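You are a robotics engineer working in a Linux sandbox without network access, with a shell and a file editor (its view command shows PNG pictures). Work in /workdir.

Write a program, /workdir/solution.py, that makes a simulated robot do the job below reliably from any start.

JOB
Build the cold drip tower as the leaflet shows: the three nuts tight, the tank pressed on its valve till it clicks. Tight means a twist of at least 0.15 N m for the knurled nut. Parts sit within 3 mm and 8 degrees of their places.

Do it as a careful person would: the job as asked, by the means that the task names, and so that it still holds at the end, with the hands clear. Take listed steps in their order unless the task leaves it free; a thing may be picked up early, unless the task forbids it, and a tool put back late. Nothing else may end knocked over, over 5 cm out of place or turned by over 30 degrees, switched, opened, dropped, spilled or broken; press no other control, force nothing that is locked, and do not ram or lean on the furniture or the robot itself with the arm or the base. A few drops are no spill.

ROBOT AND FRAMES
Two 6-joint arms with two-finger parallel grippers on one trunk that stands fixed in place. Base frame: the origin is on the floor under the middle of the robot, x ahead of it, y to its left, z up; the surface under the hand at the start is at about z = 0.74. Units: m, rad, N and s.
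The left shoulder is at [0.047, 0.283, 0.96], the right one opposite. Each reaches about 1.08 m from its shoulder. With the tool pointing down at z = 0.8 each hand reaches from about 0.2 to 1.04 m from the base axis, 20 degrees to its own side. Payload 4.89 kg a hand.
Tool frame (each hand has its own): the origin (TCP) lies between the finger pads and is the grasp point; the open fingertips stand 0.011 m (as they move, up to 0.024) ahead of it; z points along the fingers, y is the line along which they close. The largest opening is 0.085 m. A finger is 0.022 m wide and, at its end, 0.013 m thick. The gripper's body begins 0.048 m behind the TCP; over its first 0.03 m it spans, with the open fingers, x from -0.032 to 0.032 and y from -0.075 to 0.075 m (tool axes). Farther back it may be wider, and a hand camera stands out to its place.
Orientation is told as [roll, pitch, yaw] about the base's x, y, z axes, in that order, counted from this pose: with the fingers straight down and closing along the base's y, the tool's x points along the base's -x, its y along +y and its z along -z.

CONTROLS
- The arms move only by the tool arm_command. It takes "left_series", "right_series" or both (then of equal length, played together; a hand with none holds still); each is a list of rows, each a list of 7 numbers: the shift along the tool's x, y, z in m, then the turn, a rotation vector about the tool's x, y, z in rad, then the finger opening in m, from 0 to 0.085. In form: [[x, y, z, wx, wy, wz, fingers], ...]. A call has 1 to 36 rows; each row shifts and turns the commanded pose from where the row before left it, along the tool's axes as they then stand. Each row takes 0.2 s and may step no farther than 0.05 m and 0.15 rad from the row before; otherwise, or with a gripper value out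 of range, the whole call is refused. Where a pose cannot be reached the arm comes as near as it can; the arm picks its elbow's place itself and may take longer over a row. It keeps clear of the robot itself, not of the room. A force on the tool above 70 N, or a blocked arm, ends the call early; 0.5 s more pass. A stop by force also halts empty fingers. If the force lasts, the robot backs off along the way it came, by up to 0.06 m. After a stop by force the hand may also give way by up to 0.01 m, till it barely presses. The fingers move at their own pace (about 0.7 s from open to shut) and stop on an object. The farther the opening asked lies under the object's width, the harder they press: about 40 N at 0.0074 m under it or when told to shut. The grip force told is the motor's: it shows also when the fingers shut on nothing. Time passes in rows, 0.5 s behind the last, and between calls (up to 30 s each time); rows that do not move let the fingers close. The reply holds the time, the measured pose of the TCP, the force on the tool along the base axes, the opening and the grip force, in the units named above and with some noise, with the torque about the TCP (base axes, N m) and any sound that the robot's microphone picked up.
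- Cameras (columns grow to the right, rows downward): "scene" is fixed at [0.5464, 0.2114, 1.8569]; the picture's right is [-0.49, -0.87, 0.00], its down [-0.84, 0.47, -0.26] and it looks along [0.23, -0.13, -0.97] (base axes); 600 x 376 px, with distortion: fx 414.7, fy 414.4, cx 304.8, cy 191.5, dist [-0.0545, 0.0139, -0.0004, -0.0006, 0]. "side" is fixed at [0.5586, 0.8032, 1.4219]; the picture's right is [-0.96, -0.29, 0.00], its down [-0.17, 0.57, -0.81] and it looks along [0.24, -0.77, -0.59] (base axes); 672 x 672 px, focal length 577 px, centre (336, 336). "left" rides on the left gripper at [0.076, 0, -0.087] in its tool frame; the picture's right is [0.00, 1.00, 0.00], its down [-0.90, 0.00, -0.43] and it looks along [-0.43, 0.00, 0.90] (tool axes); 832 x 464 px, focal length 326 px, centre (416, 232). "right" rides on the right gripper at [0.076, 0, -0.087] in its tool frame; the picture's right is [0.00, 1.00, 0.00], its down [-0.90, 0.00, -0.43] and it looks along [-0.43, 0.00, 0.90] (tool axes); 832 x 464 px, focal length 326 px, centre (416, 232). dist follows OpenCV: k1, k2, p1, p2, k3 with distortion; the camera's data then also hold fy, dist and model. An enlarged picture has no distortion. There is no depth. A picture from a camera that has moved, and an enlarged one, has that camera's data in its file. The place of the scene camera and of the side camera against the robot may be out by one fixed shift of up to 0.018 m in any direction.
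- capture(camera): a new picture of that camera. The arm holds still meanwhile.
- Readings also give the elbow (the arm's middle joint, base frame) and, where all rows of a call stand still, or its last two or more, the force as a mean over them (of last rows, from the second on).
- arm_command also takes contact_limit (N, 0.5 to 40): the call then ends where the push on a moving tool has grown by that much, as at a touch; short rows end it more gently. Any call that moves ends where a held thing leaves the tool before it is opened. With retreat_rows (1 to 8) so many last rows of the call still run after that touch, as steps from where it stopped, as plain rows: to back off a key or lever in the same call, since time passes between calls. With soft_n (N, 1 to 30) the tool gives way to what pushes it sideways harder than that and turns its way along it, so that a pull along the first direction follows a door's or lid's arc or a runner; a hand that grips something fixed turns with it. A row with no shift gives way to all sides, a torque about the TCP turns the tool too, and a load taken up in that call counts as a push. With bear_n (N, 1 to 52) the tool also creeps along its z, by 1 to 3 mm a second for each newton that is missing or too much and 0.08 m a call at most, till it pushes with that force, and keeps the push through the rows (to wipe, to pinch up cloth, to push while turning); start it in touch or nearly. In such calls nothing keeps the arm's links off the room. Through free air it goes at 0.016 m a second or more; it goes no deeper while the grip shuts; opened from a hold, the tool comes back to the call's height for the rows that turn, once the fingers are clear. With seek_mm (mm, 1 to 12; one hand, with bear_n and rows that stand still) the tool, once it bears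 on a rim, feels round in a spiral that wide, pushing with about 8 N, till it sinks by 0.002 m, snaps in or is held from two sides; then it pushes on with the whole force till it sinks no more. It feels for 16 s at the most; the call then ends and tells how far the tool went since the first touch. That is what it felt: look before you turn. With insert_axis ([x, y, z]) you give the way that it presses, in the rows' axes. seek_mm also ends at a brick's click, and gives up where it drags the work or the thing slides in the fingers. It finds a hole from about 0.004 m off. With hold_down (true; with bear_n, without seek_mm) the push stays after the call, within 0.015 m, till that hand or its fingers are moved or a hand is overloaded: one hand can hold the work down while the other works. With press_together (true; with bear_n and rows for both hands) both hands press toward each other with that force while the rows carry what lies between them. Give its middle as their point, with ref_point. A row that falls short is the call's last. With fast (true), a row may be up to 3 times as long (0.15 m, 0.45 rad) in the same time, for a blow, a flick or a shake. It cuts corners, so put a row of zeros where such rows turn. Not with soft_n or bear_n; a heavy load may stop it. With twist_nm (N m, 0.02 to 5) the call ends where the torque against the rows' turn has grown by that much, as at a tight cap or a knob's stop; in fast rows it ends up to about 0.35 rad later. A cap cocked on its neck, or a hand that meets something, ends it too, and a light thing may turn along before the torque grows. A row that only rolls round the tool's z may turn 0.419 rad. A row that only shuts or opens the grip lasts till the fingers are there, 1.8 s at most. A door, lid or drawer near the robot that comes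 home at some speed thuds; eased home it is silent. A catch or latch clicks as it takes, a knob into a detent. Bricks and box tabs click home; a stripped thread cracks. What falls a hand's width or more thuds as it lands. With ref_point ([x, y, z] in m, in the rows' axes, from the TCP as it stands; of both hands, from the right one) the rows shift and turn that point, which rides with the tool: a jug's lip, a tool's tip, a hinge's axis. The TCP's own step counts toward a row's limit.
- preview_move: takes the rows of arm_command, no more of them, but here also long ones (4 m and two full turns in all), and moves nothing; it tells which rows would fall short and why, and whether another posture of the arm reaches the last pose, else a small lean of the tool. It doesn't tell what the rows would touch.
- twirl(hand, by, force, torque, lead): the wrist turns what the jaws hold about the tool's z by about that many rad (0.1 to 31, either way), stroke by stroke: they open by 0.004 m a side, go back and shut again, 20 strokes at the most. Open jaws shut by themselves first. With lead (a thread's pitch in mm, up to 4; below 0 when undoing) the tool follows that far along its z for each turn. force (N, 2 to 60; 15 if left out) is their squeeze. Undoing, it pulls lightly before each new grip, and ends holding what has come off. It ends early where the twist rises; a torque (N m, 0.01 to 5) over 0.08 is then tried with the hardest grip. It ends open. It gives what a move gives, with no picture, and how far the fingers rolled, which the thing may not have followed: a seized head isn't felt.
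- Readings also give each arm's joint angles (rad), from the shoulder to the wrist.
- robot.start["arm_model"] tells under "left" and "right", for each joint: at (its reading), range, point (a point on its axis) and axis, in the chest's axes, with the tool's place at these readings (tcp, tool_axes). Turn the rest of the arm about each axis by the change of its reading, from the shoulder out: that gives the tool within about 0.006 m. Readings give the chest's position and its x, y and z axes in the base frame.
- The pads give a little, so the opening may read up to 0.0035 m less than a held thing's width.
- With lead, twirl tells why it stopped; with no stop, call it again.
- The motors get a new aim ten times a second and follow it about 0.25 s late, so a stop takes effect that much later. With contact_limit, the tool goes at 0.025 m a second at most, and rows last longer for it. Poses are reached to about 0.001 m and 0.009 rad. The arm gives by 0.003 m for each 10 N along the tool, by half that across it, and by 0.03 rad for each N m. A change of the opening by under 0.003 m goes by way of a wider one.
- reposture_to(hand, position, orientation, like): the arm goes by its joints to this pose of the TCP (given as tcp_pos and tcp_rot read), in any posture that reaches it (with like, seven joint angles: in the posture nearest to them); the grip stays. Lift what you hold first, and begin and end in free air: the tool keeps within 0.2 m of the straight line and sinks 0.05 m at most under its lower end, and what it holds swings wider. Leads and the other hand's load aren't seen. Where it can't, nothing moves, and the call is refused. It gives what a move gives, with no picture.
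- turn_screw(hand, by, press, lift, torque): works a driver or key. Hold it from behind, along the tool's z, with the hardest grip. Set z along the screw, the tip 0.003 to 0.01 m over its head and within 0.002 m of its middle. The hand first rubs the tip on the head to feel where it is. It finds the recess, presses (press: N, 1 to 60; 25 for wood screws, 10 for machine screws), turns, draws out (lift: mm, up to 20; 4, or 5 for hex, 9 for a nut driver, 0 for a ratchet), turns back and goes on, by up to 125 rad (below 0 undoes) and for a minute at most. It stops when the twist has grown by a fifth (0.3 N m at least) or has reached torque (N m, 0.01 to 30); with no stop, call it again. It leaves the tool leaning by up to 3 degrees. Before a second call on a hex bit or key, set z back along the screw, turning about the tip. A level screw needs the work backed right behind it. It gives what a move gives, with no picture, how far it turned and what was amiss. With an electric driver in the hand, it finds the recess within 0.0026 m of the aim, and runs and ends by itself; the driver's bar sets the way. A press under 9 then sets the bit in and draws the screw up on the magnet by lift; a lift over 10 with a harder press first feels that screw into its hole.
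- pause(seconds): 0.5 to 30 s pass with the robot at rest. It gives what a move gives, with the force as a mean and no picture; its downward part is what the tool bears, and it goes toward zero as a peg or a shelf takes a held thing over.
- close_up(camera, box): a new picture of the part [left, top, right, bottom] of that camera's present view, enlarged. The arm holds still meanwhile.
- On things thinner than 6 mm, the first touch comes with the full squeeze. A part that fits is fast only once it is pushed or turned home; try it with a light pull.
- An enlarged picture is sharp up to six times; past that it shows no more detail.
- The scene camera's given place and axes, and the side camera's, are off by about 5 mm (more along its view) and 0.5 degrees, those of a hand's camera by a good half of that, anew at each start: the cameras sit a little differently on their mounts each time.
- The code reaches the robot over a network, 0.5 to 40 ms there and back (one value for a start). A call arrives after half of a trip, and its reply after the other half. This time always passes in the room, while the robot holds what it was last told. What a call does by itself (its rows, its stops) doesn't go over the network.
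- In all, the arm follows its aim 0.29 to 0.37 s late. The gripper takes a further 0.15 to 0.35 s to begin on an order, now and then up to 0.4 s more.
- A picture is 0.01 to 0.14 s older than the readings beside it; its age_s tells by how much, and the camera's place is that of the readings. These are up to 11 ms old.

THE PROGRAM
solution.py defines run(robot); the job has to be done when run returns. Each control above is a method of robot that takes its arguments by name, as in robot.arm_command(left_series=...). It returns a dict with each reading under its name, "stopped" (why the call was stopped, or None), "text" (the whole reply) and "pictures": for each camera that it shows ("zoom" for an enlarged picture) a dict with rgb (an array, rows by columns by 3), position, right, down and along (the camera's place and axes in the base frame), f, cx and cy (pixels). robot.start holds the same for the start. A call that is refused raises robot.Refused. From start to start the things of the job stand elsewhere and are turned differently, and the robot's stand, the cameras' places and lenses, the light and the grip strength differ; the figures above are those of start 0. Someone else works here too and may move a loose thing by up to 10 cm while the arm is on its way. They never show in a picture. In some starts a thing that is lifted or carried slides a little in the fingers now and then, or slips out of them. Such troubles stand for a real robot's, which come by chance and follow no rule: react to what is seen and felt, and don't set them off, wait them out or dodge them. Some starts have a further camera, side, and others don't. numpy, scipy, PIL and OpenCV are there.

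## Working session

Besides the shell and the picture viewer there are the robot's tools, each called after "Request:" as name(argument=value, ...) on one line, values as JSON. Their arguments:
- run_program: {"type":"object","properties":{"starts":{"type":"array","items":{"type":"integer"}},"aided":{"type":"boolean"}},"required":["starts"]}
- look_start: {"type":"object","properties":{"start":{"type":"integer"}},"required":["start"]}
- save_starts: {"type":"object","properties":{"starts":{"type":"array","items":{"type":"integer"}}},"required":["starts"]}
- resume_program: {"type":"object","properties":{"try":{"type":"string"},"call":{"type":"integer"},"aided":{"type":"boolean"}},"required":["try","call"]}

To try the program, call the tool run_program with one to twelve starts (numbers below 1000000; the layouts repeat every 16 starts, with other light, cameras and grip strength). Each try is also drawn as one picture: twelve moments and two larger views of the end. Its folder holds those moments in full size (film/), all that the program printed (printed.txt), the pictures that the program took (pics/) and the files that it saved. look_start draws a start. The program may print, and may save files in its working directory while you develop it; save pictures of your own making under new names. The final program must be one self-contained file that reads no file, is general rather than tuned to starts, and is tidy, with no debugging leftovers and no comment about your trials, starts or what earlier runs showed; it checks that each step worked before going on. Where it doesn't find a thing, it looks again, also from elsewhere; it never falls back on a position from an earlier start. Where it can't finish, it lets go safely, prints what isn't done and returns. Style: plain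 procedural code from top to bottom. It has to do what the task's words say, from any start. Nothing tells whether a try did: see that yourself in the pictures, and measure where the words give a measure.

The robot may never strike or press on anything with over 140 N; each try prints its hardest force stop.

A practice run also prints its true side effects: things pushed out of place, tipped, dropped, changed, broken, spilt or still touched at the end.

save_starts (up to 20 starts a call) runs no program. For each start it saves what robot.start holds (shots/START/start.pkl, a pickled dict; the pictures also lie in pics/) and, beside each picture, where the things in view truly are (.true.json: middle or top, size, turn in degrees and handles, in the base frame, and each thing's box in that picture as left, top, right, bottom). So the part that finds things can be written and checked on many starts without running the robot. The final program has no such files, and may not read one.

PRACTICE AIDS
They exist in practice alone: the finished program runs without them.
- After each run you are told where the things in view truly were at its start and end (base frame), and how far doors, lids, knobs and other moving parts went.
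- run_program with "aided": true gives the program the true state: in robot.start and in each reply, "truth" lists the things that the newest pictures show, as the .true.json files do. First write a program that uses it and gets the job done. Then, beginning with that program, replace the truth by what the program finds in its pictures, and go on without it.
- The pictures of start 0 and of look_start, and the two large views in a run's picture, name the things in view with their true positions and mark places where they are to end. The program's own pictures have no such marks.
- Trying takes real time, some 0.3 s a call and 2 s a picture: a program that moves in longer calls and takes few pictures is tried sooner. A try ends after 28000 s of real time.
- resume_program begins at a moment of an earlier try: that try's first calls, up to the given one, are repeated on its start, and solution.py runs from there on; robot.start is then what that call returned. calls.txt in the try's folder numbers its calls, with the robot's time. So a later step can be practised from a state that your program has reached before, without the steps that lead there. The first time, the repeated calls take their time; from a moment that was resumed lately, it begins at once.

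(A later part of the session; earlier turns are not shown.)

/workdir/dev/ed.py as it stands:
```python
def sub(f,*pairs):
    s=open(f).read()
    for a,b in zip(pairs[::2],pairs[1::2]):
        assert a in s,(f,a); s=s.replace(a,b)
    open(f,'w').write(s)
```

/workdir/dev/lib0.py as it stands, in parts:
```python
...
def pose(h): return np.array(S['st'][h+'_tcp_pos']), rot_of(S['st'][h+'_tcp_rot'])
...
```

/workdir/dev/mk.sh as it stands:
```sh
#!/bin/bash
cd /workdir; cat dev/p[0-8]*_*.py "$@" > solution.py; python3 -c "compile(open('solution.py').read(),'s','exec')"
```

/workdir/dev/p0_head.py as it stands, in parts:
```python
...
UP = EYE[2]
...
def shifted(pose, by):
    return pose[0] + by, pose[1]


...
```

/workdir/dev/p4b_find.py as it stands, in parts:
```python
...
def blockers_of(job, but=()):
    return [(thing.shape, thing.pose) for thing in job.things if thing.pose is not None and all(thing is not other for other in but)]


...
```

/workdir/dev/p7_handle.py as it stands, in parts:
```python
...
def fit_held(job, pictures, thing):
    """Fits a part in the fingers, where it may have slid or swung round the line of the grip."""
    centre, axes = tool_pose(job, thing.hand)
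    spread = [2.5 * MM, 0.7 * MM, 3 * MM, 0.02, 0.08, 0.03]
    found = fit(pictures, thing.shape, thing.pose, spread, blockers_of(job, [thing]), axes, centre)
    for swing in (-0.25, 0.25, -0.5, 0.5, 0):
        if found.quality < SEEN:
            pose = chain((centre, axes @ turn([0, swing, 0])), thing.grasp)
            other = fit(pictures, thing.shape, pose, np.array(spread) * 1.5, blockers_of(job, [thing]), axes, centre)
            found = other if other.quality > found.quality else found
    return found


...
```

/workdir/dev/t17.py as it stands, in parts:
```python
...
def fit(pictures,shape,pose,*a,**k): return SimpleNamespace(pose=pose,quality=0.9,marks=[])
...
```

```bash
cd /workdir; cat dev/p6_survey.py; cat dev/dbg.py dev/x1.py; cat dev/lg.sh
```

```text
# ---------------------------------------------------------------- surveying the table

# where each hand takes its wide pictures: x, y, heading, tilt
STATIONS = {'left': [(0.68, 0.36, 0, 0), (0.74, 0.36, -1.2, 0), (0.74, 0.16, 0, 0), (0.86, 0.12, 0, 0.3)],
            'right': [(0.74, -0.16, 0, 0), (0.92, -0.32, 0, 0.3), (0.74, -0.36, 1.2, 0), (0.68, -0.36, 0, 0)]}
PADS = [slab(0.01, 2.68, 0.005, -26.2, 8.2, (10.8, 47.53 * side)) for side in (1, -1)]
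MOUNT_SPREAD = np.array([3, 3, 4, 5, 5, 5]) * MM


def stand_back(job, hand):
    """Takes an empty hand out of the way."""
    goal = np.array([0.52, 0.36 * SIDE[hand], 1.05]), FINGERS_DOWN
    if np.linalg.norm(job.aim[hand][0] - goal[0]) > 0.01:
        travel(job, hand, goal, rest=0)


def take_round(job, ahead=0.0):
    """Wide pictures of the whole table, from both hands."""
    pictures = []
    for hand in SIDE:
        stand_back(job, OTHER[hand])
        job.gap[hand] = OPEN
        for x, y, heading, tilt in STATIONS[hand]:
            if travel(job, hand, (np.array([x + ahead, y, 1.08 - abs(ahead)]), tool_frame(heading, tilt))):
                pictures.append(capture(job, hand))
    return pictures


def fit_pads(picture):
    """The edges of the open finger pads in a picture, held against where the pads truly are."""
    eye, axes = picture['camera']
    found = max((fit([dict(picture, hands=[])], PADS, shifted(picture['tool'], axes[:, 2] * depth), MOUNT_SPREAD, axes=axes, pivot=eye)
                 for depth in (0, -0.008, 0.008)), key=lambda one: one.quality)
    found.pose = picture['tool']
    return found


def calibrate(job, pictures, fits=()):
    """Finds how the cameras sit on their mounts, from the open finger pads in the pictures and from the fits of parts."""
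    pads = []
    for hand in SIDE:
        found = [fit_pads(picture) for picture in pictures if picture['hand'] == hand]
        pads += [one for one in found if one.quality > max(other.quality for other in found) - 0.07]
    errors = adjust(pads + list(fits), [np.zeros(6)] * len(pads) + [[0.01, 0.01, 0.01, 0.03, 0.03, 0.03]] * len(fits), MOUNT_SPREAD)
    for hand in SIDE:
        job.mount[hand] = job.mount[hand] + errors[hand]
    for picture in pictures:
        picture['camera'] = on_mount(picture['camera'], errors[picture['hand']])


def named(job, name):
    return [thing for thing in job.things if thing.name == name]


def on_ground(job, pictures, maps):
    """For each cell of the grid: the mean of the pictures' maps there."""
    maps = [masked(picture, values, blockers_of(job)) for picture, values in zip(pictures, maps)]
    return mean_over_views(pictures, maps, GRID[:, :, None] + 0.003 * UP)


def bare_table(job, pictures):
    return on_ground(job, pictures, [likeness(job, picture, (0, 0, -0.2)) ** 0.3 for picture in pictures]) > 0.45


def rectangle(border):
    return cv2.boxPoints(cv2.minAreaRect(border)).round().astype(np.int32)


def filled_out(cells, least, hull):
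    """The hulls of those patches of cells that have at least this area."""
    hulls = np.zeros(cells.shape, np.uint8)
    for border in cv2.findContours(ndimage.binary_opening(cells, iterations=2).astype(np.uint8), cv2.RETR_EXTERNAL, cv2.CHAIN_APPROX_NONE)[0]:
        if cv2.contourArea(border) * CELL ** 2 > least:
            cv2.fillConvexPoly(hulls, hull(border), 1)
    return hulls > 0


def table_top(job, leaflet):
    """The cells of the table, without those behind this x on the leaflet's side."""
    return job.on_table & ((GRID[..., 0] < leaflet) | (GRID[..., 1] < 0.04))


def map_ground(job, pictures):
    """For each cell of the grid: how far the bare table reaches round it, how far the flat floor of a tray, and whether it is a rim."""
    table = bare_table(job, pictures)
    tray = on_ground(job, pictures, [likeness(job, picture, TRAY_COLOUR) ** 0.5 * (1 - roughness(picture)) for picture in pictures]) > 0.3
    tray &= ~table
    floors = tray.copy()
    for thing in job.things:
        local, ground = placed(inverse(thing.pose), GRID), table if thing.pose[0][2] < TABLE + 0.012 else floors
        ground |= np.min([prism_distance(prism[:6] + (-1, 1), local) for prism in thing.shape], 0) < 0.012
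    floors = filled_out(floors, 0.003, rectangle)
    table &= (GRID[..., 0] < 1.0) & ~ndimage.binary_dilation(floors, iterations=2)
    job.rims = ndimage.binary_dilation(floors, iterations=4) & ~floors
    job.table_room, job.tray_room = (CELL * ndimage.distance_transform_edt(np.pad(ndimage.median_filter(bare, 3), 1))[1:-1, 1:-1]
                                     for bare in (table, tray))


def survey(job):
    """Finds all parts, and where the table and the trays are bare."""
    pictures = take_round(job)
    calibrate(job, pictures)
    job.white = {hand: table_colour([picture for picture in pictures if picture['hand'] == hand]) for hand in SIDE}
    job.on_table = filled_out(bare_table(job, pictures), 0.05, cv2.convexHull)
    job.right_edge = GRID[job.on_table][:, 1].min()
    for _ in range(2):
        fits = []
        for thing in job.things:
            fits.append(find(job, pictures, thing, table_top(job, 1.015)))
            thing.pose = fits[-1].pose if fits[-1].quality > SURE else None
        calibrate(job, pictures, [found for found in fits if found.quality > SURE])
    for thing, found in zip(job.things, fits):
        thing.pose = thing.pose and found.pose
    for thing, found in zip(job.things, fits):
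        if found.quality < PLAIN:
            look_again(job, thing)
    for legs in named(job, 'dark leg'), named(job, 'pale leg'):
        legs.sort(key=lambda leg: leg.pose[0][1])
        row = legs[-1].pose[0] - legs[0].pose[0]
        for leg in legs:
            leg.pose = upright(*leg.pose[0], np.arctan2(row[1], row[0]))
    map_ground(job, pictures)


def look_closely(job, thing):
    """Enlarged pictures of a part from two sides."""
    middle, pictures = placed(thing.pose, middle_of(thing)), []
    hand = 'left' if middle[1] > 0 else 'right'
    stand_back(job, OTHER[hand])
    for side in (1, -1):
        if watch(job, hand, middle, (35, 50, 65), (0.22, 0.28, 0.34), lambda way: side * way[:, 1], [thing]):
            pictures.append(look(job, hand, points_of(thing), 0.02))
    return pictures


def look_again(job, thing):
    """Searches for a part that isn't where it was: standing near by, or else resting in any way on the table, the base or a deck."""
    job.searches += 1
    pictures, allowed, leans = [], table_top(job, 1.11), (0,) + LYING.get(thing.name, ())
    searches = [(cells_near(thing.pose[0], 0.13), (0,), None)] if thing.pose else []
    floors = [other for other in job.things if other.name in FLOORS and thing.name not in FLOORS and other.pose and thing.pose]
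    searches += [(True, leans, floor) for floor in [None] + floors + [None]]
    for ahead in (0, -0.05, 0.05) * (job.searches < 12):
        pictures += take_round(job, ahead)
        for cells, guesses, floor in searches:
            thing.pose = None
            guess = find(job, pictures, thing, allowed & cells, guesses, floor)
            if guess.quality > 0.4:
                thing.pose, near = guess.pose, cells_near(placed(guess.pose, colour_points(thing).mean(0)), 0.025)
                close = look_closely(job, thing)
                found = find(job, pictures, thing, near, leans, floor, close)
                if found.quality and close:
                    found.quality = np.mean([refit(job, [picture], thing, found.pose, 0.7 * MM, 0.015, 0.01).quality for picture in close])
                if found.quality > (SEEN if guess.quality > PLAIN else SURE):
                    thing.pose, points = found.pose, points_of(thing, found.pose)
                    job.leaflet = max(job.leaflet, points[points[:, 1] > 0.05, 0].max(initial=0) + 0.01)
                    return
                allowed &= ~near
    raise RuntimeError(f'the {thing.name} is nowhere to be seen')




import pickle, time, os, traceback
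JOB = [None]
START = int(os.getcwd().split('start')[-1]) if 'start' in os.getcwd() else 0
NAMES={'tower base':'base','coffee carafe':'carafe','filter cup':'cup','filter sieve':'sieve','shower plate':'plate','drip valve':'valve','tank lid':'lid','knurled nut':'nut'}
def log(*a):
    with open('log.txt','a') as f: print('%4.0f'%(JOB[0].reply.get('time_s',0) if JOB[0] else 0),*a,file=f)
def mm(v,n=1): return '['+' '.join('%.*f'%(n,x*1000) for x in np.ravel(v))+']'
def ps(p): return '-' if p is None else '%s y%.1f l%.1f'%(mm(p[0]),np.degrees(yaw_of(p)),np.degrees(lean_of(p)))
def extra(r):
    return [l[:150] for l in r['text'].split('\n') if l and not l.startswith(('left_','right_','chest','time_s','left joints','right joints'))]
def brief(job,h,tag=''):
    st=job.reply
    log('   ',tag,h[0],mm(st[h+'_tcp_pos']),'F',st[h+'_wrist_force'],'T',st[h+'_wrist_torque'],'gap',st[h+'_finger_gap'],st[h+'_finger_force'],extra(st))
def truth(job,thing):
    ts=[t for t in TRUTH if NAMES.get(t['name'],t['name'])==thing.name]
    if not ts or thing.pose is None: return ''
    t=min(ts,key=lambda t:np.linalg.norm(np.array(t['centre'])-thing.pose[0]-0.03*UP)); yaw=np.radians(t['yaw'])
    p=np.array([t['centre'][0],t['centre'][1],t['foot_top_z'][0]])-turn(UP*yaw)@[0,{'base':15.5,'dark deck':17.1,'pale deck':17.1}.get(thing.name,0)*MM,0]
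    return 'TRUE%s y%.0f l%.0f'%(mm(p-thing.pose[0]),t['yaw'],t['tilt']) if np.linalg.norm(p-thing.pose[0])<0.03 else ''
def wrapf(name,after,before=None):
    f=globals()[name]
    def g(*a,**k):
        m=before(*a,**k) if before else None
        r=f(*a,**k); after(r,m,*a,**k); return r
    globals()[name]=g
Q=[]
wrapf('refit',lambda r,m,job,pics,thing,*a:Q.append('%s%.0f'%(thing.name[0],r.quality*100)))
wrapf('fit_held',lambda r,m,job,pics,thing:Q.append('H%.0f'%(r.quality*100)))
def _find(r,m,job,pics,thing,*a,**k): del Q[m:]; Q.append('%s%.0f'%(thing.name[0],r.quality*100))
wrapf('find',_find,lambda *a,**k:len(Q))
def qs():
    s=' '.join(Q); Q.clear(); return s
def _take(r,m,job,hand,reply,resync=False):
    JOB[0]=job
    e=[l for l in extra(reply) if ('heard' in l or 'left the tool' in l or 'short by' in l or ('stopped' in l and 'contact' not in l and 'as was asked' not in l))]
    if 'fingers rolled' in reply['text'] or ('as was asked' in reply['text'] and job.things[11].hand): brief(job,hand,'TW')
    elif e: log('    !',hand,e)
wrapf('take_reply',_take)
def _survey(r,m,job):
    log('SURVEY',qs(),'cpu %.0f'%time.process_time(),mm(job.mount['left']),mm(job.mount['right']))
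    pickle.dump(dict(things=[(t.name,t.pose) for t in job.things],mount=job.mount,white=job.white,on_table=job.on_table,table_room=job.table_room,tray_room=job.tray_room,rims=job.rims),open('survey.pkl','wb'))
wrapf('survey',_survey)
wrapf('choose_site',lambda r,m,job,steps:log('SITE',ps(r[0]),[t.name for t in r[1]],'cpu %.0f'%time.process_time()))
wrapf('move',lambda r,m,job,thing,place:log('  =>',r,thing.name,ps(thing.pose),'seat',mm(thing.pose[0]-seat_of(place)[0])),lambda job,thing,place:log('== MOVE',thing.name,ps(thing.pose),'to',ps(seat_of(place))))
wrapf('hover_over',lambda r,m,job,thing,hand,o:log('  hover',r,qs(),'d',mm(thing.pose[0]-m[0]),'l%.1f'%np.degrees(lean_of(thing.pose)),truth(job,thing)),lambda job,thing,hand,o:thing.pose)
wrapf('pick_up',lambda r,m,job,thing,hand,o:log('  pick',r,hand,'tilt %.0f w%.0f'%(np.degrees(lean_of((0,-(m[1]@o.pose[1])))),o.width*1000),qs(),'gap',job.reply[hand+'_finger_gap'],job.reply[hand+'_finger_force']),lambda job,thing,hand,o:thing.pose)
wrapf('travel',lambda r,m,job,hand,goal,**k:r or log('    ! travel failed',hand,mm(goal[0]),job.reply.get('stopped')))
wrapf('watch',lambda r,m,*a,**k:r or log('    ! watch failed'))
wrapf('look_again',lambda r,m,job,thing:log('  look_again',thing.name,qs(),ps(thing.pose)))
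PICS=[]
TRUTH=[]
DIS=[]
def _pic(r,m,job,hand,reply):
    TRUTH[:]=reply.get('truth',[])
wrapf('picture_of',_pic)
wrapf('look',lambda r,m,*a,**k:PICS.append(r))
NREC=[0]
def _measure(r,m,job,thing,place,hands):
    NREC[0]+=1; tgt=target_for(thing,place)
    log('  meas%d'%NREC[0],r,qs(),'moved',mm(thing.pose[0]-m[0][0]),'seat moved',mm(tgt[0]-m[1][0]),'off',mm(thing.pose[0]-tgt[0]),'y%.1f l%.1f'%(np.degrees(wrap(yaw_of(thing.pose)-yaw_of(tgt))),np.degrees(lean_of(thing.pose))),truth(job,thing))
    pickle.dump(dict(pics=[dict(p,image=cv2.imencode('.jpg',p['image'].round().astype(np.uint8),[1,95])[1]) for p in PICS[-len(hands):]],index=[t is thing for t in job.things].index(True),before=m[2],things=[(t.name,t.pose,t.hand) for t in job.things]),open('rec%03d.pkl'%NREC[0],'wb')); PICS.clear()
wrapf('measure',_measure,lambda job,thing,place,hands:(thing.pose,seat_of(place),[t.pose for t in job.things]))
wrapf('lower',lambda r,m,job,thing,place:log('  lower',mm(thing.pose[0]-seat_of(place)[0]),'from',mm(m),'F',job.reply.get((thing.hand or 'left')+'_wrist_force'),'stop' if job.reply['stopped'] else 'free'),lambda job,thing,place:thing.pose[0]-seat_of(place)[0])
_run=run
def run(robot):
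    try: _run(robot)
    except Exception: log(traceback.format_exc()); print('EXCEPTION')
    log('END cpu %.0f'%time.process_time())
class Counter:
    def __init__(s,robot): s.r=robot; s.n=0; s.start=robot.start; s.Refused=robot.Refused; s.last=0
    def __getattr__(s,name):
        def f(**k):
            s.n+=1; r=getattr(s.r,name)(**k)
            if name not in ('capture','close_up'): s.last=s.n
            return r
        return f
_run2=run
def run(robot): _run2(Counter(robot))
def dump_state(job,tag):
    d={k:v for k,v in vars(job).items() if k not in ('robot','reply')}
    pickle.dump(d,open('state%04d.pkl'%job.robot.last,'wb')); log('  STATE',job.robot.last,tag)
wrapf('move',lambda r,m,*a:None,lambda job,thing,place:dump_state(job,thing.name))


def yaws(job):
    tr=job.robot.capture(camera='scene').get('truth',[])
    return ' '.join(sorted({'%s:%.0f'%(t['name'][0]+t['name'].split()[-1][0],t['yaw']) for t in tr if any(k in t['name'] for k in ('leg','nut'))}))
wrapf('tighten',lambda r,m,job,*a:log('  => tight'),lambda *a:log('== TIGHTEN'))
wrapf('press_home',lambda r,m,job,t,p:log('  clicked',job.clicked))
#!/bin/bash
# lg.sh run [from-pattern] [lines]
f=/workdir/runs/$1/log.txt
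sed 's/ True / /; s/\[-0\.0/[0.0/g; s/ -0\.0/ 0.0/g; s/stopped in row [0-9]* ([a-z]* hand): //; s/; the commanded pose[^"]*//; s/the force on the tool changed by as much as was asked/contact/' $f | grep -A${3:-400} -m1 "${2:-SURVEY}" | cut -c1-${4:-200}
```

```bash
cd /workdir; cp -r dev bak7; cd dev; python3 - <<'E'
from ed import sub
sub('p7_handle.py','''    found = fit(pictures, thing.shape, thing.pose, spread, blockers_of(job, [thing]), axes, centre)
    for swing''','''    found = fit(pictures, thing.shape, thing.pose, spread, blockers_of(job, [thing]), axes, centre)
    for slide in (0.008, 0.016, 0.024):
        if found.quality < 0.93:
            other = fit(pictures, thing.shape, shifted(thing.pose, -UP * slide), spread, blockers_of(job, [thing]), axes, centre)
            found = other if other.quality > found.quality + 0.025 and other.pose[0][2] < found.pose[0][2] - 0.003 else found
    for swing''')
E
cd /workdir; dev/mk.sh dev/dbg.py dev/x1.py; time python3 dev/t17.py 7 /workdir/runs/029_start176/survey.pkl 2>&1 | tail -30
```

```text
 560   STATE 442 tank
 560 == MOVE tank [686.8 -118.6 741.5] y-0.2 l0.2 to [772.0 80.0 976.6] y45.0 l0.0
 566   hover True t90 t90 d [0.0 0.0 0.0] l0.0 
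 574   pick True left tilt 0 w58  gap 0.056 0.0
 644   clicked set()
 644   STATE 495 lid
 644 == MOVE lid [674.4 -269.6 746.0] y1.7 l0.5 to [772.0 80.0 1007.4] y0.0 l0.0
 649   hover True l90 l90 d [0.0 0.0 0.0] l0.0 
 657   pick True right tilt 15 w14  gap 0.012 0.0
 675 END cpu 28
The base is in place.
The carafe is in place.
The dark leg is in place.
The dark leg is in place.
The dark leg is in place.
The dark deck is in place.
The cup is in place.
The sieve is in place.
The plate is in place.
The pale leg is in place.
The pale leg is in place.
The pale leg is in place.
The pale deck is in place.
The nut is in place.
The nut is in place.
The nut is in place.
The valve is in place.
The tank was pressed down, but no click was heard.
The tank is in place.
The lid is in place.
real	0m28.677s
user	0m26.535s
sys	0m1.168s
```

Request:
run_program(starts=[252,253,254,255,256,257,258,259,260,261,262,263])

```text
start 252: the program ran to its end; ended at 883 s after 432 calls; force stops 0; side effects: none; picture: runs/037_start252/film.png
truly, at the start (base frame, m): tower base middle [0.811, 0.015, 0.757], turned -90.0 degrees; dark leg middle [0.928, -0.185, 0.807], turned -90.0 degrees; pale leg middle [0.866, -0.185, 0.798], turned -90.0 degrees; dark leg middle [0.928, -0.265, 0.807], turned -90.0 degrees; pale leg middle [0.866, -0.265, 0.798], turned -90.0 degrees; dark leg middle [0.928, -0.345, 0.807], turned -90.0 degrees; pale leg middle [0.866, -0.345, 0.798], turned -90.0 degrees; dark deck middle [0.866, 0.333, 0.766], turned -92.0 degrees; pale deck middle [0.716, 0.338, 0.766], turned -92.0 degrees; coffee carafe middle [1.115, -0.379, 0.778], turned -117.0 degrees; filter cup middle [0.682, -0.061, 0.773], turned -37.0 degrees; filter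 sieve middle [0.897, -0.516, 0.767], turned -74.0 degrees; shower plate middle [0.68, 0.201, 0.756], turned -61.0 degrees; drip valve middle [0.962, 0.047, 0.761], turned -73.0 degrees; tank lid middle [0.772, -0.268, 0.756], turned -160.0 degrees; knurled nut middle [1.027, 0.065, 0.748], turned 31.0 degrees
truly, at the end (base frame, m): tower base middle [0.727, -0.052, 0.757], turned -90.0 degrees; dark leg middle [0.768, -0.052, 0.822], turned -90.0 degrees; pale leg middle [0.866, -0.185, 0.798], turned -90.0 degrees; dark leg middle [0.692, 0.0, 0.822], turned -90.0 degrees; pale leg middle [0.866, -0.265, 0.798], turned -90.0 degrees; dark leg middle [0.692, -0.104, 0.822], turned -90.0 degrees; pale leg middle [0.866, -0.345, 0.798], turned -90.0 degrees; dark deck middle [0.729, -0.052, 0.865], turned -90.0 degrees; pale deck middle [0.716, 0.338, 0.766], turned -92.0 degrees; coffee carafe middle [0.712, -0.051, 0.798], turned -170.0 degrees; filter cup middle [0.712, -0.052, 0.878], turned -7.0 degrees; filter sieve middle [0.681, -0.327, 0.757], turned -138.0 degrees; shower plate middle [0.68, 0.201, 0.756], turned -61.0 degrees; drip valve middle [0.962, 0.047, 0.761], turned -73.0 degrees; tank lid middle [0.772, -0.268, 0.756], turned -160.0 degrees; knurled nut middle [1.027, 0.065, 0.748], turned 31.0 degrees
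The base is in place.
The carafe is in place.
The dark leg is in place.
The dark leg is in place.
The dark leg is in place.
The dark deck is in place.
The cup is in place.
Stopped: the sieve is nowhere to be seen. Not in place: pale deck, pale leg, pale leg, pale leg, tank, lid, valve, nut, nut, nut, plate, sieve

start 253: the program ran to its end; ended at 253 s after 120 calls; force stops 0; side effects: drip on the floor; picture: runs/037_start253/film.png
truly, at the start (base frame, m): tower base middle [0.679, 0.014, 0.757], turned 95.0 degrees; dark leg middle [0.928, -0.185, 0.807], turned -90.0 degrees; pale leg middle [0.866, -0.185, 0.798], turned -90.0 degrees; dark leg middle [0.928, -0.265, 0.807], turned -90.0 degrees; pale leg middle [0.866, -0.265, 0.798], turned -90.0 degrees; dark leg middle [0.928, -0.345, 0.807], turned -90.0 degrees; pale leg middle [0.866, -0.345, 0.798], turned -90.0 degrees; dark deck middle [0.875, 0.33, 0.766], turned -90.0 degrees; pale deck middle [0.725, 0.33, 0.766], turned -90.0 degrees; coffee carafe middle [0.929, -0.502, 0.778], turned 19.0 degrees; filter cup middle [0.819, 0.012, 0.773], turned 162.0 degrees; filter sieve middle [0.661, -0.449, 0.767], turned -167.0 degrees; shower plate middle [0.863, 0.095, 0.751], turned -89.0 degrees; drip valve middle [0.77, -0.458, 0.761], turned 161.0 degrees; tank lid middle [1.115, -0.306, 0.751], turned -101.0 degrees; knurled nut middle [0.845, -0.066, 0.748], turned 113.0 degrees
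truly, at the end (base frame, m): tower base middle [0.521, -0.096, 0.017], turned -99.0 degrees; dark leg middle [0.927, -0.186, 0.807], turned -89.0 degrees; pale leg middle [0.865, -0.186, 0.798], turned -89.0 degrees; dark leg middle [0.928, -0.266, 0.807], turned -89.0 degrees; pale leg middle [0.866, -0.266, 0.798], turned -89.0 degrees; dark leg middle [0.929, -0.346, 0.807], turned -89.0 degrees; pale leg middle [0.867, -0.346, 0.798], turned -89.0 degrees; dark deck middle [0.875, 0.33, 0.766], turned -90.0 degrees; pale deck middle [0.725, 0.33, 0.766], turned -90.0 degrees; coffee carafe middle [0.929, -0.502, 0.778], turned 19.0 degrees; filter cup middle [0.819, 0.012, 0.773], turned 162.0 degrees; filter sieve middle [0.661, -0.449, 0.767], turned -167.0 degrees; shower plate middle [0.863, 0.095, 0.751], turned -89.0 degrees; drip valve middle [0.77, -0.458, 0.761], turned 161.0 degrees; tank lid middle [1.115, -0.306, 0.751], turned -101.0 degrees; knurled nut middle [0.845, -0.066, 0.748], turned 113.0 degrees
Stopped: the base is nowhere to be seen. Not in place: base, dark deck, pale deck, dark leg, dark leg, dark leg, pale leg, pale leg, pale leg, cup, carafe, tank, lid, valve, nut, nut, nut, plate, sieve

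start 254: the program ran to its end; ended at 1169 s after 550 calls; force stops 0; side effects: drip nut0 on the floor; picture: runs/037_start254/film.png
truly, at the start (base frame, m): tower base middle [0.815, 0.025, 0.757], turned -99.0 degrees; dark leg middle [0.928, -0.185, 0.807], turned -90.0 degrees; pale leg middle [0.866, -0.185, 0.798], turned -90.0 degrees; dark leg middle [0.928, -0.265, 0.807], turned -90.0 degrees; pale leg middle [0.866, -0.265, 0.798], turned -90.0 degrees; dark leg middle [0.928, -0.345, 0.807], turned -90.0 degrees; pale leg middle [0.866, -0.345, 0.798], turned -90.0 degrees; dark deck middle [0.875, 0.33, 0.766], turned -90.0 degrees; pale deck middle [0.725, 0.33, 0.766], turned -90.0 degrees; coffee carafe middle [0.673, -0.063, 0.778], turned -114.0 degrees; filter cup middle [0.977, -0.039, 0.773], turned -173.0 degrees; filter sieve middle [0.62, -0.338, 0.767], turned 172.0 degrees; shower plate middle [0.672, 0.106, 0.751], turned -6.0 degrees; drip valve middle [0.79, -0.449, 0.761], turned -57.0 degrees; tank lid middle [0.744, -0.259, 0.756], turned -87.0 degrees; knurled nut middle [0.634, 0.037, 0.748], turned -97.0 degrees
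truly, at the end (base frame, m): tower base middle [0.775, 0.044, 0.757], turned -90.0 degrees; dark leg middle [0.816, 0.044, 0.822], turned -90.0 degrees; pale leg middle [0.815, 0.044, 0.923], turned -91.0 degrees; dark leg middle [0.739, 0.096, 0.822], turned -90.0 degrees; pale leg middle [0.739, 0.096, 0.924], turned -90.0 degrees; dark leg middle [0.74, -0.008, 0.822], turned -90.0 degrees; pale leg middle [0.74, -0.008, 0.924], turned -90.0 degrees; dark deck middle [0.777, 0.044, 0.865], turned -90.0 degrees; pale deck middle [0.776, 0.045, 0.96], turned -90.0 degrees; coffee carafe middle [0.76, 0.044, 0.798], turned -99.0 degrees; filter cup middle [0.76, 0.044, 0.878], turned -158.0 degrees; shower plate middle [0.759, 0.043, 0.916], turned 39.0 degrees; drip valve middle [0.79, -0.449, 0.761], turned -57.0 degrees; tank lid middle [0.744, -0.259, 0.756], turned -87.0 degrees; knurled nut middle [0.784, -0.521, 0.011], turned -129.0 degrees; knurled nut middle [0.617, 0.206, 0.748], turned 9.0 degrees
The base is in place.
The carafe is in place.
The dark leg is in place.
The dark leg is in place.
The dark leg is in place.
The dark deck is in place.
The cup is in place.
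The sieve is in place.
The plate is in place.
The pale leg is in place.
The pale leg is in place.
The pale leg is in place.
The pale deck is in place.
Stopped: the nut is nowhere to be seen. Not in place: tank, lid, valve, nut, nut, nut

start 255: the program ran to its end; ended at 1481 s after 644 calls; force stops 0; side effects: none; picture: runs/037_start255/film.png
truly, at the start (base frame, m): tower base middle [0.842, 0.02, 0.757], turned -89.0 degrees; dark leg middle [0.928, -0.185, 0.807], turned -90.0 degrees; pale leg middle [0.866, -0.185, 0.798], turned -90.0 degrees; dark leg middle [0.928, -0.265, 0.807], turned -90.0 degrees; pale leg middle [0.866, -0.265, 0.798], turned -90.0 degrees; dark leg middle [0.928, -0.345, 0.807], turned -90.0 degrees; pale leg middle [0.866, -0.345, 0.798], turned -90.0 degrees; dark deck middle [0.864, 0.34, 0.766], turned -88.0 degrees; pale deck middle [0.714, 0.333, 0.766], turned -88.0 degrees; coffee carafe middle [1.0, -0.505, 0.778], turned -98.0 degrees; filter cup middle [0.681, -0.311, 0.778], turned -138.0 degrees; filter sieve middle [0.706, -0.451, 0.767], turned 97.0 degrees; shower plate middle [0.652, -0.011, 0.751], turned -68.0 degrees; drip valve middle [0.681, -0.08, 0.761], turned 33.0 degrees; tank lid middle [0.867, -0.472, 0.751], turned -20.0 degrees; knurled nut middle [0.72, 0.022, 0.748], turned -92.0 degrees
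truly, at the end (base frame, m): tower base middle [0.788, 0.08, 0.757], turned -90.0 degrees; dark leg middle [0.828, 0.081, 0.822], turned -93.0 degrees; pale leg middle [0.828, 0.081, 0.924], turned -7.0 degrees; dark leg middle [0.752, 0.132, 0.822], turned -94.0 degrees; pale leg middle [0.752, 0.132, 0.923], turned -98.0 degrees; dark leg middle [0.752, 0.028, 0.822], turned -94.0 degrees; pale leg middle [0.752, 0.028, 0.923], turned -98.0 degrees; dark deck middle [0.789, 0.08, 0.865], turned -90.0 degrees; pale deck middle [0.79, 0.081, 0.96], turned -89.0 degrees; coffee carafe middle [0.772, 0.081, 0.798], turned -53.0 degrees; filter cup middle [0.772, 0.081, 0.878], turned -105.0 degrees; filter sieve middle [0.772, 0.081, 0.876], turned 149.0 degrees; shower plate middle [0.772, 0.08, 0.916], turned -45.0 degrees; drip valve middle [0.772, 0.08, 0.966], turned 52.0 degrees; tank lid middle [0.772, 0.08, 1.061], turned 27.0 degrees; knurled nut middle [0.752, 0.132, 0.973], turned -123.0 degrees
The base is in place.
The carafe is in place.
The dark leg is in place.
The dark leg is in place.
The dark leg is in place.
The dark deck is in place.
The cup is in place.
The sieve is in place.
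The plate is in place.
The pale leg is in place.
The pale leg is in place.
The pale leg is in place.
The pale deck is in place.
The nut is in place.
The nut is in place.
The nut is in place.
The valve is in place.
The tank is in place.
The lid is in place.

start 256: the program ran to its end; ended at 1580 s after 710 calls; force stops 0; side effects: none; picture: runs/037_start256/film.png
truly, at the start (base frame, m): tower base middle [0.834, 0.031, 0.757], turned -79.0 degrees; dark leg middle [0.91, -0.179, 0.807], turned -88.0 degrees; pale leg middle [0.848, -0.181, 0.798], turned -88.0 degrees; dark leg middle [0.914, -0.258, 0.807], turned -88.0 degrees; pale leg middle [0.852, -0.261, 0.798], turned -88.0 degrees; dark leg middle [0.917, -0.338, 0.807], turned -88.0 degrees; pale leg middle [0.855, -0.341, 0.798], turned -88.0 degrees; dark deck middle [0.875, 0.33, 0.766], turned -90.0 degrees; pale deck middle [0.725, 0.33, 0.766], turned -90.0 degrees; coffee carafe middle [0.726, -0.363, 0.783], turned -49.0 degrees; filter cup middle [1.045, -0.066, 0.773], turned -162.0 degrees; filter sieve middle [0.695, -0.001, 0.767], turned -128.0 degrees; shower plate middle [0.64, 0.092, 0.751], turned 161.0 degrees; drip valve middle [0.93, -0.461, 0.761], turned -33.0 degrees; tank lid middle [0.675, -0.27, 0.756], turned 45.0 degrees; knurled nut middle [0.827, 0.209, 0.753], turned 39.0 degrees
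truly, at the end (base frame, m): tower base middle [0.788, 0.079, 0.757], turned -90.0 degrees; dark leg middle [0.828, 0.079, 0.822], turned -92.0 degrees; pale leg middle [0.827, 0.079, 0.924], turned -7.0 degrees; dark leg middle [0.752, 0.131, 0.822], turned -93.0 degrees; pale leg middle [0.752, 0.13, 0.924], turned -98.0 degrees; dark leg middle [0.752, 0.027, 0.822], turned -94.0 degrees; pale leg middle [0.752, 0.027, 0.923], turned -99.0 degrees; dark deck middle [0.789, 0.079, 0.865], turned -90.0 degrees; pale deck middle [0.789, 0.079, 0.96], turned -90.0 degrees; coffee carafe middle [0.772, 0.078, 0.798], turned -19.0 degrees; filter cup middle [0.772, 0.079, 0.878], turned -163.0 degrees; filter sieve middle [0.772, 0.08, 0.876], turned -124.0 degrees; shower plate middle [0.772, 0.079, 0.917], turned 158.0 degrees; drip valve middle [0.772, 0.08, 0.966], turned 13.0 degrees; tank lid middle [0.772, 0.079, 1.061], turned 75.0 degrees; knurled nut middle [0.752, 0.13, 0.973], turned 31.0 degrees
The base is in place.
The carafe is in place.
The dark leg is in place.
The dark leg is in place.
The dark leg is in place.
The dark deck is in place.
The cup is in place.
The sieve is in place.
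The plate is in place.
The pale leg is in place.
The pale leg is in place.
The pale leg is in place.
The pale deck is in place.
The nut is in place.
The nut is in place.
The nut is in place.
The valve is in place.
The tank is in place.
The lid is in place.

start 257: the program ran to its end; ended at 1487 s after 624 calls; force stops 0; side effects: none; picture: runs/037_start257/film.png
truly, at the start (base frame, m): tower base middle [0.842, 0.03, 0.757], turned 147.0 degrees; dark leg middle [0.928, -0.135, 0.807], turned -90.0 degrees; pale leg middle [0.866, -0.135, 0.798], turned -90.0 degrees; dark leg middle [0.928, -0.215, 0.807], turned -90.0 degrees; pale leg middle [0.866, -0.215, 0.798], turned -90.0 degrees; dark leg middle [0.928, -0.295, 0.807], turned -90.0 degrees; pale leg middle [0.866, -0.295, 0.798], turned -90.0 degrees; dark deck middle [0.875, 0.38, 0.766], turned -90.0 degrees; pale deck middle [0.725, 0.38, 0.766], turned -90.0 degrees; coffee carafe middle [1.026, -0.245, 0.778], turned -41.0 degrees; filter cup middle [0.669, -0.299, 0.778], turned 75.0 degrees; filter sieve middle [0.61, -0.095, 0.767], turned 139.0 degrees; shower plate middle [0.803, 0.19, 0.751], turned 149.0 degrees; drip valve middle [0.984, 0.01, 0.761], turned -30.0 degrees; tank lid middle [0.779, -0.304, 0.756], turned 7.0 degrees; knurled nut middle [0.971, 0.287, 0.75], turned 44.0 degrees
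truly, at the end (base frame, m): tower base middle [0.751, -0.004, 0.757], turned -90.0 degrees; dark leg middle [0.791, -0.003, 0.822], turned -93.0 degrees; pale leg middle [0.791, -0.003, 0.924], turned -8.0 degrees; dark leg middle [0.715, 0.048, 0.822], turned -94.0 degrees; pale leg middle [0.715, 0.048, 0.923], turned -98.0 degrees; dark leg middle [0.716, -0.056, 0.822], turned -94.0 degrees; pale leg middle [0.716, -0.056, 0.923], turned -98.0 degrees; dark deck middle [0.753, -0.004, 0.865], turned -90.0 degrees; pale deck middle [0.753, -0.003, 0.96], turned -90.0 degrees; coffee carafe middle [0.735, -0.003, 0.798], turned -26.0 degrees; filter cup middle [0.735, -0.003, 0.878], turned 91.0 degrees; filter sieve middle [0.734, -0.003, 0.876], turned 138.0 degrees; shower plate middle [0.734, -0.003, 0.916], turned 122.0 degrees; drip valve middle [0.736, -0.003, 0.966], turned -46.0 degrees; tank lid middle [0.735, -0.002, 1.061], turned 24.0 degrees; knurled nut middle [0.716, -0.056, 0.973], turned -30.0 degrees
The base is in place.
The carafe is in place.
The dark leg is in place.
The dark leg is in place.
The dark leg is in place.
The dark deck is in place.
The cup is in place.
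The sieve is in place.
The plate is in place.
The pale leg is in place.
The pale leg is in place.
The pale leg is in place.
The pale deck is in place.
The nut is in place.
The nut is in place.
The nut is in place.
The valve is in place.
The tank is in place.
The lid is in place.

start 258: the program ran to its end; ended at 1753 s after 799 calls; force stops 0; side effects: none; picture: runs/037_start258/film.png
truly, at the start (base frame, m): tower base middle [0.858, 0.033, 0.757], turned -50.0 degrees; dark leg middle [0.928, -0.185, 0.807], turned -90.0 degrees; pale leg middle [0.866, -0.185, 0.798], turned -90.0 degrees; dark leg middle [0.928, -0.265, 0.807], turned -90.0 degrees; pale leg middle [0.866, -0.265, 0.798], turned -90.0 degrees; dark leg middle [0.928, -0.345, 0.807], turned -90.0 degrees; pale leg middle [0.866, -0.345, 0.798], turned -90.0 degrees; dark deck middle [0.894, 0.325, 0.766], turned -89.0 degrees; pale deck middle [0.745, 0.322, 0.766], turned -89.0 degrees; coffee carafe middle [0.785, -0.353, 0.783], turned -90.0 degrees; filter cup middle [1.099, -0.274, 0.773], turned -12.0 degrees; filter sieve middle [0.814, -0.497, 0.767], turned -57.0 degrees; shower plate middle [0.683, 0.087, 0.751], turned 160.0 degrees; drip valve middle [0.67, -0.094, 0.761], turned 133.0 degrees; tank lid middle [0.724, -0.25, 0.756], turned 37.0 degrees; knurled nut middle [0.68, -0.003, 0.748], turned 11.0 degrees
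truly, at the end (base frame, m): tower base middle [0.787, 0.069, 0.757], turned -90.0 degrees; dark leg middle [0.827, 0.069, 0.822], turned -93.0 degrees; pale leg middle [0.827, 0.069, 0.924], turned -97.0 degrees; dark leg middle [0.751, 0.12, 0.822], turned -94.0 degrees; pale leg middle [0.752, 0.12, 0.923], turned -99.0 degrees; dark leg middle [0.751, 0.017, 0.822], turned -94.0 degrees; pale leg middle [0.751, 0.017, 0.923], turned -99.0 degrees; dark deck middle [0.788, 0.069, 0.865], turned -90.0 degrees; pale deck middle [0.788, 0.069, 0.96], turned -89.0 degrees; coffee carafe middle [0.771, 0.068, 0.798], turned -60.0 degrees; filter cup middle [0.771, 0.068, 0.878], turned 3.0 degrees; filter sieve middle [0.772, 0.069, 0.876], turned -16.0 degrees; shower plate middle [0.771, 0.069, 0.917], turned 167.0 degrees; drip valve middle [0.771, 0.069, 0.966], turned 148.0 degrees; tank lid middle [0.771, 0.069, 1.061], turned 66.0 degrees; knurled nut middle [0.751, 0.12, 0.973], turned -25.0 degrees
The base is in place.
The carafe is in place.
The dark leg is in place.
The dark leg is in place.
The dark leg is in place.
The dark deck is in place.
The cup is in place.
The sieve is in place.
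The plate is in place.
The pale leg is in place.
The pale leg is in place.
The pale leg is in place.
The pale deck is in place.
The nut is in place.
The nut is in place.
The nut is in place.
The valve is in place.
The tank is in place.
The lid is in place.

start 259: the program ran to its end; ended at 1952 s after 960 calls; force stops 0; side effects: none; picture: runs/037_start259/film.png
truly, at the start (base frame, m): tower base middle [0.842, 0.006, 0.757], turned 160.0 degrees; dark leg middle [0.928, -0.185, 0.807], turned -90.0 degrees; pale leg middle [0.866, -0.185, 0.798], turned -90.0 degrees; dark leg middle [0.928, -0.265, 0.807], turned -90.0 degrees; pale leg middle [0.866, -0.265, 0.798], turned -90.0 degrees; dark leg middle [0.928, -0.345, 0.807], turned -90.0 degrees; pale leg middle [0.866, -0.345, 0.798], turned -90.0 degrees; dark deck middle [0.875, 0.33, 0.766], turned -90.0 degrees; pale deck middle [0.725, 0.33, 0.766], turned -90.0 degrees; coffee carafe middle [0.774, -0.285, 0.783], turned 19.0 degrees; filter cup middle [1.032, -0.421, 0.773], turned 152.0 degrees; filter sieve middle [0.788, -0.505, 0.767], turned 34.0 degrees; shower plate middle [0.738, 0.207, 0.756], turned 127.0 degrees; drip valve middle [0.682, -0.006, 0.761], turned -151.0 degrees; tank lid middle [0.641, -0.429, 0.751], turned -149.0 degrees; knurled nut middle [0.798, 0.142, 0.748], turned -89.0 degrees
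truly, at the end (base frame, m): tower base middle [0.788, 0.068, 0.757], turned -90.0 degrees; dark leg middle [0.828, 0.069, 0.822], turned -93.0 degrees; pale leg middle [0.827, 0.069, 0.924], turned -97.0 degrees; dark leg middle [0.752, 0.12, 0.822], turned -94.0 degrees; pale leg middle [0.752, 0.12, 0.923], turned -99.0 degrees; dark leg middle [0.753, 0.016, 0.822], turned -94.0 degrees; pale leg middle [0.753, 0.016, 0.924], turned -99.0 degrees; dark deck middle [0.789, 0.068, 0.865], turned -89.0 degrees; pale deck middle [0.789, 0.069, 0.96], turned -89.0 degrees; coffee carafe middle [0.772, 0.068, 0.798], turned 56.0 degrees; filter cup middle [0.772, 0.068, 0.878], turned -163.0 degrees; filter sieve middle [0.772, 0.069, 0.876], turned 77.0 degrees; shower plate middle [0.772, 0.067, 0.917], turned 140.0 degrees; drip valve middle [0.771, 0.069, 0.966], turned -150.0 degrees; tank lid middle [0.772, 0.07, 1.061], turned -103.0 degrees; knurled nut middle [0.827, 0.069, 0.973], turned -48.0 degrees
The base is in place.
The carafe is in place.
The dark leg is in place.
The dark leg is in place.
The dark leg is in place.
The dark deck is in place.
The cup is in place.
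The sieve is in place.
The plate is in place.
The pale leg is in place.
The pale leg is in place.
The pale leg is in place.
The pale deck is in place.
The nut is in place.
The nut is in place.
The nut is in place.
The valve is in place.
The tank is in place.
The lid is in place.

start 260: the program ran to its end; ended at 1513 s after 642 calls; force stops 0; side effects: none; picture: runs/037_start260/film.png
truly, at the start (base frame, m): tower base middle [0.791, 0.033, 0.757], turned -102.0 degrees; dark leg middle [0.928, -0.135, 0.807], turned -90.0 degrees; pale leg middle [0.866, -0.135, 0.798], turned -90.0 degrees; dark leg middle [0.928, -0.215, 0.807], turned -90.0 degrees; pale leg middle [0.866, -0.215, 0.798], turned -90.0 degrees; dark leg middle [0.928, -0.295, 0.807], turned -90.0 degrees; pale leg middle [0.866, -0.295, 0.798], turned -90.0 degrees; dark deck middle [0.875, 0.38, 0.766], turned -90.0 degrees; pale deck middle [0.725, 0.38, 0.766], turned -90.0 degrees; coffee carafe middle [0.86, -0.406, 0.778], turned -137.0 degrees; filter cup middle [1.064, -0.23, 0.773], turned 157.0 degrees; filter sieve middle [0.676, -0.302, 0.772], turned -152.0 degrees; shower plate middle [0.929, 0.182, 0.751], turned -67.0 degrees; drip valve middle [0.656, -0.026, 0.761], turned 44.0 degrees; tank lid middle [0.758, -0.434, 0.751], turned 83.0 degrees; knurled nut middle [1.001, 0.019, 0.748], turned -5.0 degrees
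truly, at the end (base frame, m): tower base middle [0.812, 0.128, 0.757], turned -90.0 degrees; dark leg middle [0.853, 0.128, 0.822], turned -93.0 degrees; pale leg middle [0.852, 0.129, 0.924], turned -97.0 degrees; dark leg middle [0.777, 0.18, 0.822], turned -94.0 degrees; pale leg middle [0.777, 0.18, 0.924], turned -99.0 degrees; dark leg middle [0.777, 0.076, 0.822], turned -94.0 degrees; pale leg middle [0.777, 0.076, 0.923], turned -98.0 degrees; dark deck middle [0.814, 0.128, 0.865], turned -90.0 degrees; pale deck middle [0.814, 0.128, 0.96], turned -89.0 degrees; coffee carafe middle [0.797, 0.129, 0.798], turned -92.0 degrees; filter cup middle [0.796, 0.129, 0.878], turned -173.0 degrees; filter sieve middle [0.797, 0.13, 0.876], turned -120.0 degrees; shower plate middle [0.795, 0.129, 0.917], turned 9.0 degrees; drip valve middle [0.797, 0.128, 0.966], turned 61.0 degrees; tank lid middle [0.796, 0.128, 1.061], turned 128.0 degrees; knurled nut middle [0.852, 0.129, 0.973], turned -38.0 degrees
The base is in place.
The carafe is in place.
The dark leg is in place.
The dark leg is in place.
The dark leg is in place.
The dark deck is in place.
The cup is in place.
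The sieve is in place.
The plate is in place.
The pale leg is in place.
The pale leg is in place.
The pale leg is in place.
The pale deck is in place.
The nut is in place.
The nut is in place.
The nut is in place.
The valve is in place.
The tank is in place.
The lid is in place.

start 261: the program ran to its end; ended at 1688 s after 713 calls; force stops 0; side effects: none; picture: runs/037_start261/film.png
truly, at the start (base frame, m): tower base middle [0.806, 0.043, 0.757], turned 76.0 degrees; dark leg middle [0.928, -0.185, 0.807], turned -90.0 degrees; pale leg middle [0.866, -0.185, 0.798], turned -90.0 degrees; dark leg middle [0.928, -0.265, 0.807], turned -90.0 degrees; pale leg middle [0.866, -0.265, 0.798], turned -90.0 degrees; dark leg middle [0.928, -0.345, 0.807], turned -90.0 degrees; pale leg middle [0.866, -0.345, 0.798], turned -90.0 degrees; dark deck middle [0.872, 0.324, 0.766], turned -91.0 degrees; pale deck middle [0.722, 0.328, 0.766], turned -91.0 degrees; coffee carafe middle [0.801, -0.272, 0.783], turned 42.0 degrees; filter cup middle [1.046, -0.247, 0.773], turned -84.0 degrees; filter sieve middle [0.895, -0.098, 0.767], turned -61.0 degrees; shower plate middle [0.668, 0.066, 0.751], turned -137.0 degrees; drip valve middle [0.642, -0.019, 0.761], turned 23.0 degrees; tank lid middle [0.703, -0.319, 0.756], turned -16.0 degrees; knurled nut middle [0.989, 0.026, 0.748], turned -112.0 degrees
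truly, at the end (base frame, m): tower base middle [0.788, 0.08, 0.757], turned -90.0 degrees; dark leg middle [0.828, 0.08, 0.822], turned -94.0 degrees; pale leg middle [0.828, 0.08, 0.923], turned -8.0 degrees; dark leg middle [0.752, 0.132, 0.822], turned -94.0 degrees; pale leg middle [0.752, 0.132, 0.923], turned -98.0 degrees; dark leg middle [0.752, 0.028, 0.822], turned -94.0 degrees; pale leg middle [0.753, 0.028, 0.924], turned -99.0 degrees; dark deck middle [0.789, 0.08, 0.865], turned -90.0 degrees; pale deck middle [0.789, 0.081, 0.96], turned -89.0 degrees; coffee carafe middle [0.772, 0.08, 0.798], turned 72.0 degrees; filter cup middle [0.772, 0.08, 0.878], turned -98.0 degrees; filter sieve middle [0.772, 0.081, 0.876], turned -62.0 degrees; shower plate middle [0.772, 0.08, 0.917], turned -137.0 degrees; drip valve middle [0.772, 0.08, 0.966], turned 37.0 degrees; tank lid middle [0.771, 0.08, 1.061], turned 14.0 degrees; knurled nut middle [0.752, 0.132, 0.973], turned -147.0 degrees
The base is in place.
The carafe is in place.
The dark leg is in place.
The dark leg is in place.
The dark leg is in place.
The dark deck is in place.
The cup is in place.
The sieve is in place.
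The plate is in place.
The pale leg is in place.
The pale leg is in place.
The pale leg is in place.
The pale deck is in place.
The nut is in place.
The nut is in place.
The nut is in place.
The valve is in place.
The tank is in place.
The lid is in place.

start 262: the program ran to its end; ended at 1902 s after 1024 calls; force stops 0; side effects: none; picture: runs/037_start262/film.png
truly, at the start (base frame, m): tower base middle [0.822, -0.028, 0.757], turned -78.0 degrees; dark leg middle [0.928, -0.185, 0.807], turned -90.0 degrees; pale leg middle [0.866, -0.185, 0.798], turned -90.0 degrees; dark leg middle [0.928, -0.265, 0.807], turned -90.0 degrees; pale leg middle [0.866, -0.265, 0.798], turned -90.0 degrees; dark leg middle [0.928, -0.345, 0.807], turned -90.0 degrees; pale leg middle [0.866, -0.345, 0.798], turned -90.0 degrees; dark deck middle [0.861, 0.341, 0.766], turned -90.0 degrees; pale deck middle [0.711, 0.342, 0.766], turned -90.0 degrees; coffee carafe middle [0.761, -0.3, 0.783], turned -64.0 degrees; filter cup middle [0.683, -0.078, 0.773], turned 162.0 degrees; filter sieve middle [0.815, -0.175, 0.772], turned -22.0 degrees; shower plate middle [0.662, 0.12, 0.751], turned 179.0 degrees; drip valve middle [0.734, -0.218, 0.766], turned -66.0 degrees; tank lid middle [0.718, -0.446, 0.751], turned 4.0 degrees; knurled nut middle [0.985, 0.362, 0.748], turned -12.0 degrees
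truly, at the end (base frame, m): tower base middle [0.799, 0.092, 0.757], turned -90.0 degrees; dark leg middle [0.839, 0.092, 0.822], turned -93.0 degrees; pale leg middle [0.839, 0.092, 0.924], turned -7.0 degrees; dark leg middle [0.763, 0.144, 0.822], turned -94.0 degrees; pale leg middle [0.763, 0.144, 0.924], turned -98.0 degrees; dark leg middle [0.764, 0.04, 0.822], turned -94.0 degrees; pale leg middle [0.764, 0.04, 0.924], turned -98.0 degrees; dark deck middle [0.8, 0.092, 0.865], turned -89.0 degrees; pale deck middle [0.801, 0.091, 0.96], turned -89.0 degrees; coffee carafe middle [0.784, 0.092, 0.798], turned -34.0 degrees; filter cup middle [0.783, 0.092, 0.878], turned 178.0 degrees; filter sieve middle [0.784, 0.092, 0.876], turned -7.0 degrees; shower plate middle [0.784, 0.092, 0.917], turned -151.0 degrees; drip valve middle [0.784, 0.091, 0.966], turned -34.0 degrees; tank lid middle [0.718, -0.446, 0.751], turned 4.0 degrees; knurled nut middle [0.839, 0.092, 0.973], turned -60.0 degrees
The base is in place.
The carafe is in place.
The dark leg is in place.
The dark leg is in place.
The dark leg is in place.
The dark deck is in place.
The cup is in place.
The sieve is in place.
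The plate is in place.
The pale leg is in place.
The pale leg is in place.
The pale leg is in place.
The pale deck is in place.
The nut is in place.
The nut is in place.
The nut is in place.
The valve is in place.
Stopped: the tank does not go into its place. Not in place: tank, lid

start 263: the program ran to its end; ended at 1656 s after 763 calls; force stops 0; side effects: none; picture: runs/037_start263/film.png
truly, at the start (base frame, m): tower base middle [0.79, 0.099, 0.757], turned -110.0 degrees; dark leg middle [0.928, -0.085, 0.807], turned -90.0 degrees; pale leg middle [0.866, -0.085, 0.798], turned -90.0 degrees; dark leg middle [0.928, -0.165, 0.807], turned -90.0 degrees; pale leg middle [0.866, -0.165, 0.798], turned -90.0 degrees; dark leg middle [0.928, -0.245, 0.807], turned -90.0 degrees; pale leg middle [0.866, -0.245, 0.798], turned -90.0 degrees; dark deck middle [0.88, 0.437, 0.766], turned -88.0 degrees; pale deck middle [0.731, 0.433, 0.766], turned -88.0 degrees; coffee carafe middle [0.69, -0.155, 0.783], turned -69.0 degrees; filter cup middle [0.964, 0.026, 0.773], turned -50.0 degrees; filter sieve middle [0.792, -0.188, 0.772], turned 3.0 degrees; shower plate middle [0.786, 0.245, 0.751], turned 161.0 degrees; drip valve middle [0.672, -0.266, 0.766], turned -5.0 degrees; tank lid middle [0.892, -0.394, 0.751], turned -111.0 degrees; knurled nut middle [0.966, 0.239, 0.748], turned 171.0 degrees
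truly, at the end (base frame, m): tower base middle [0.752, 0.055, 0.757], turned -90.0 degrees; dark leg middle [0.792, 0.055, 0.822], turned -93.0 degrees; pale leg middle [0.792, 0.055, 0.923], turned -97.0 degrees; dark leg middle [0.717, 0.107, 0.822], turned -94.0 degrees; pale leg middle [0.717, 0.108, 0.923], turned -98.0 degrees; dark leg middle [0.717, 0.003, 0.822], turned -94.0 degrees; pale leg middle [0.717, 0.004, 0.924], turned -99.0 degrees; dark deck middle [0.754, 0.055, 0.865], turned -90.0 degrees; pale deck middle [0.754, 0.055, 0.96], turned -89.0 degrees; coffee carafe middle [0.737, 0.054, 0.798], turned -55.0 degrees; filter cup middle [0.737, 0.056, 0.878], turned -34.0 degrees; filter sieve middle [0.737, 0.056, 0.876], turned 21.0 degrees; shower plate middle [0.737, 0.056, 0.916], turned 147.0 degrees; drip valve middle [0.736, 0.054, 0.966], turned 24.0 degrees; tank lid middle [0.736, 0.055, 1.061], turned -80.0 degrees; knurled nut middle [0.792, 0.055, 0.973], turned 120.0 degrees
The base is in place.
The carafe is in place.
The dark leg is in place.
The dark leg is in place.
The dark leg is in place.
The dark deck is in place.
The cup is in place.
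The sieve is in place.
The plate is in place.
The pale leg is in place.
The pale leg is in place.
The pale leg is in place.
The pale deck is in place.
The nut is in place.
The nut is in place.
The nut is in place.
The valve is in place.
The tank is in place.
The lid is in place.
```

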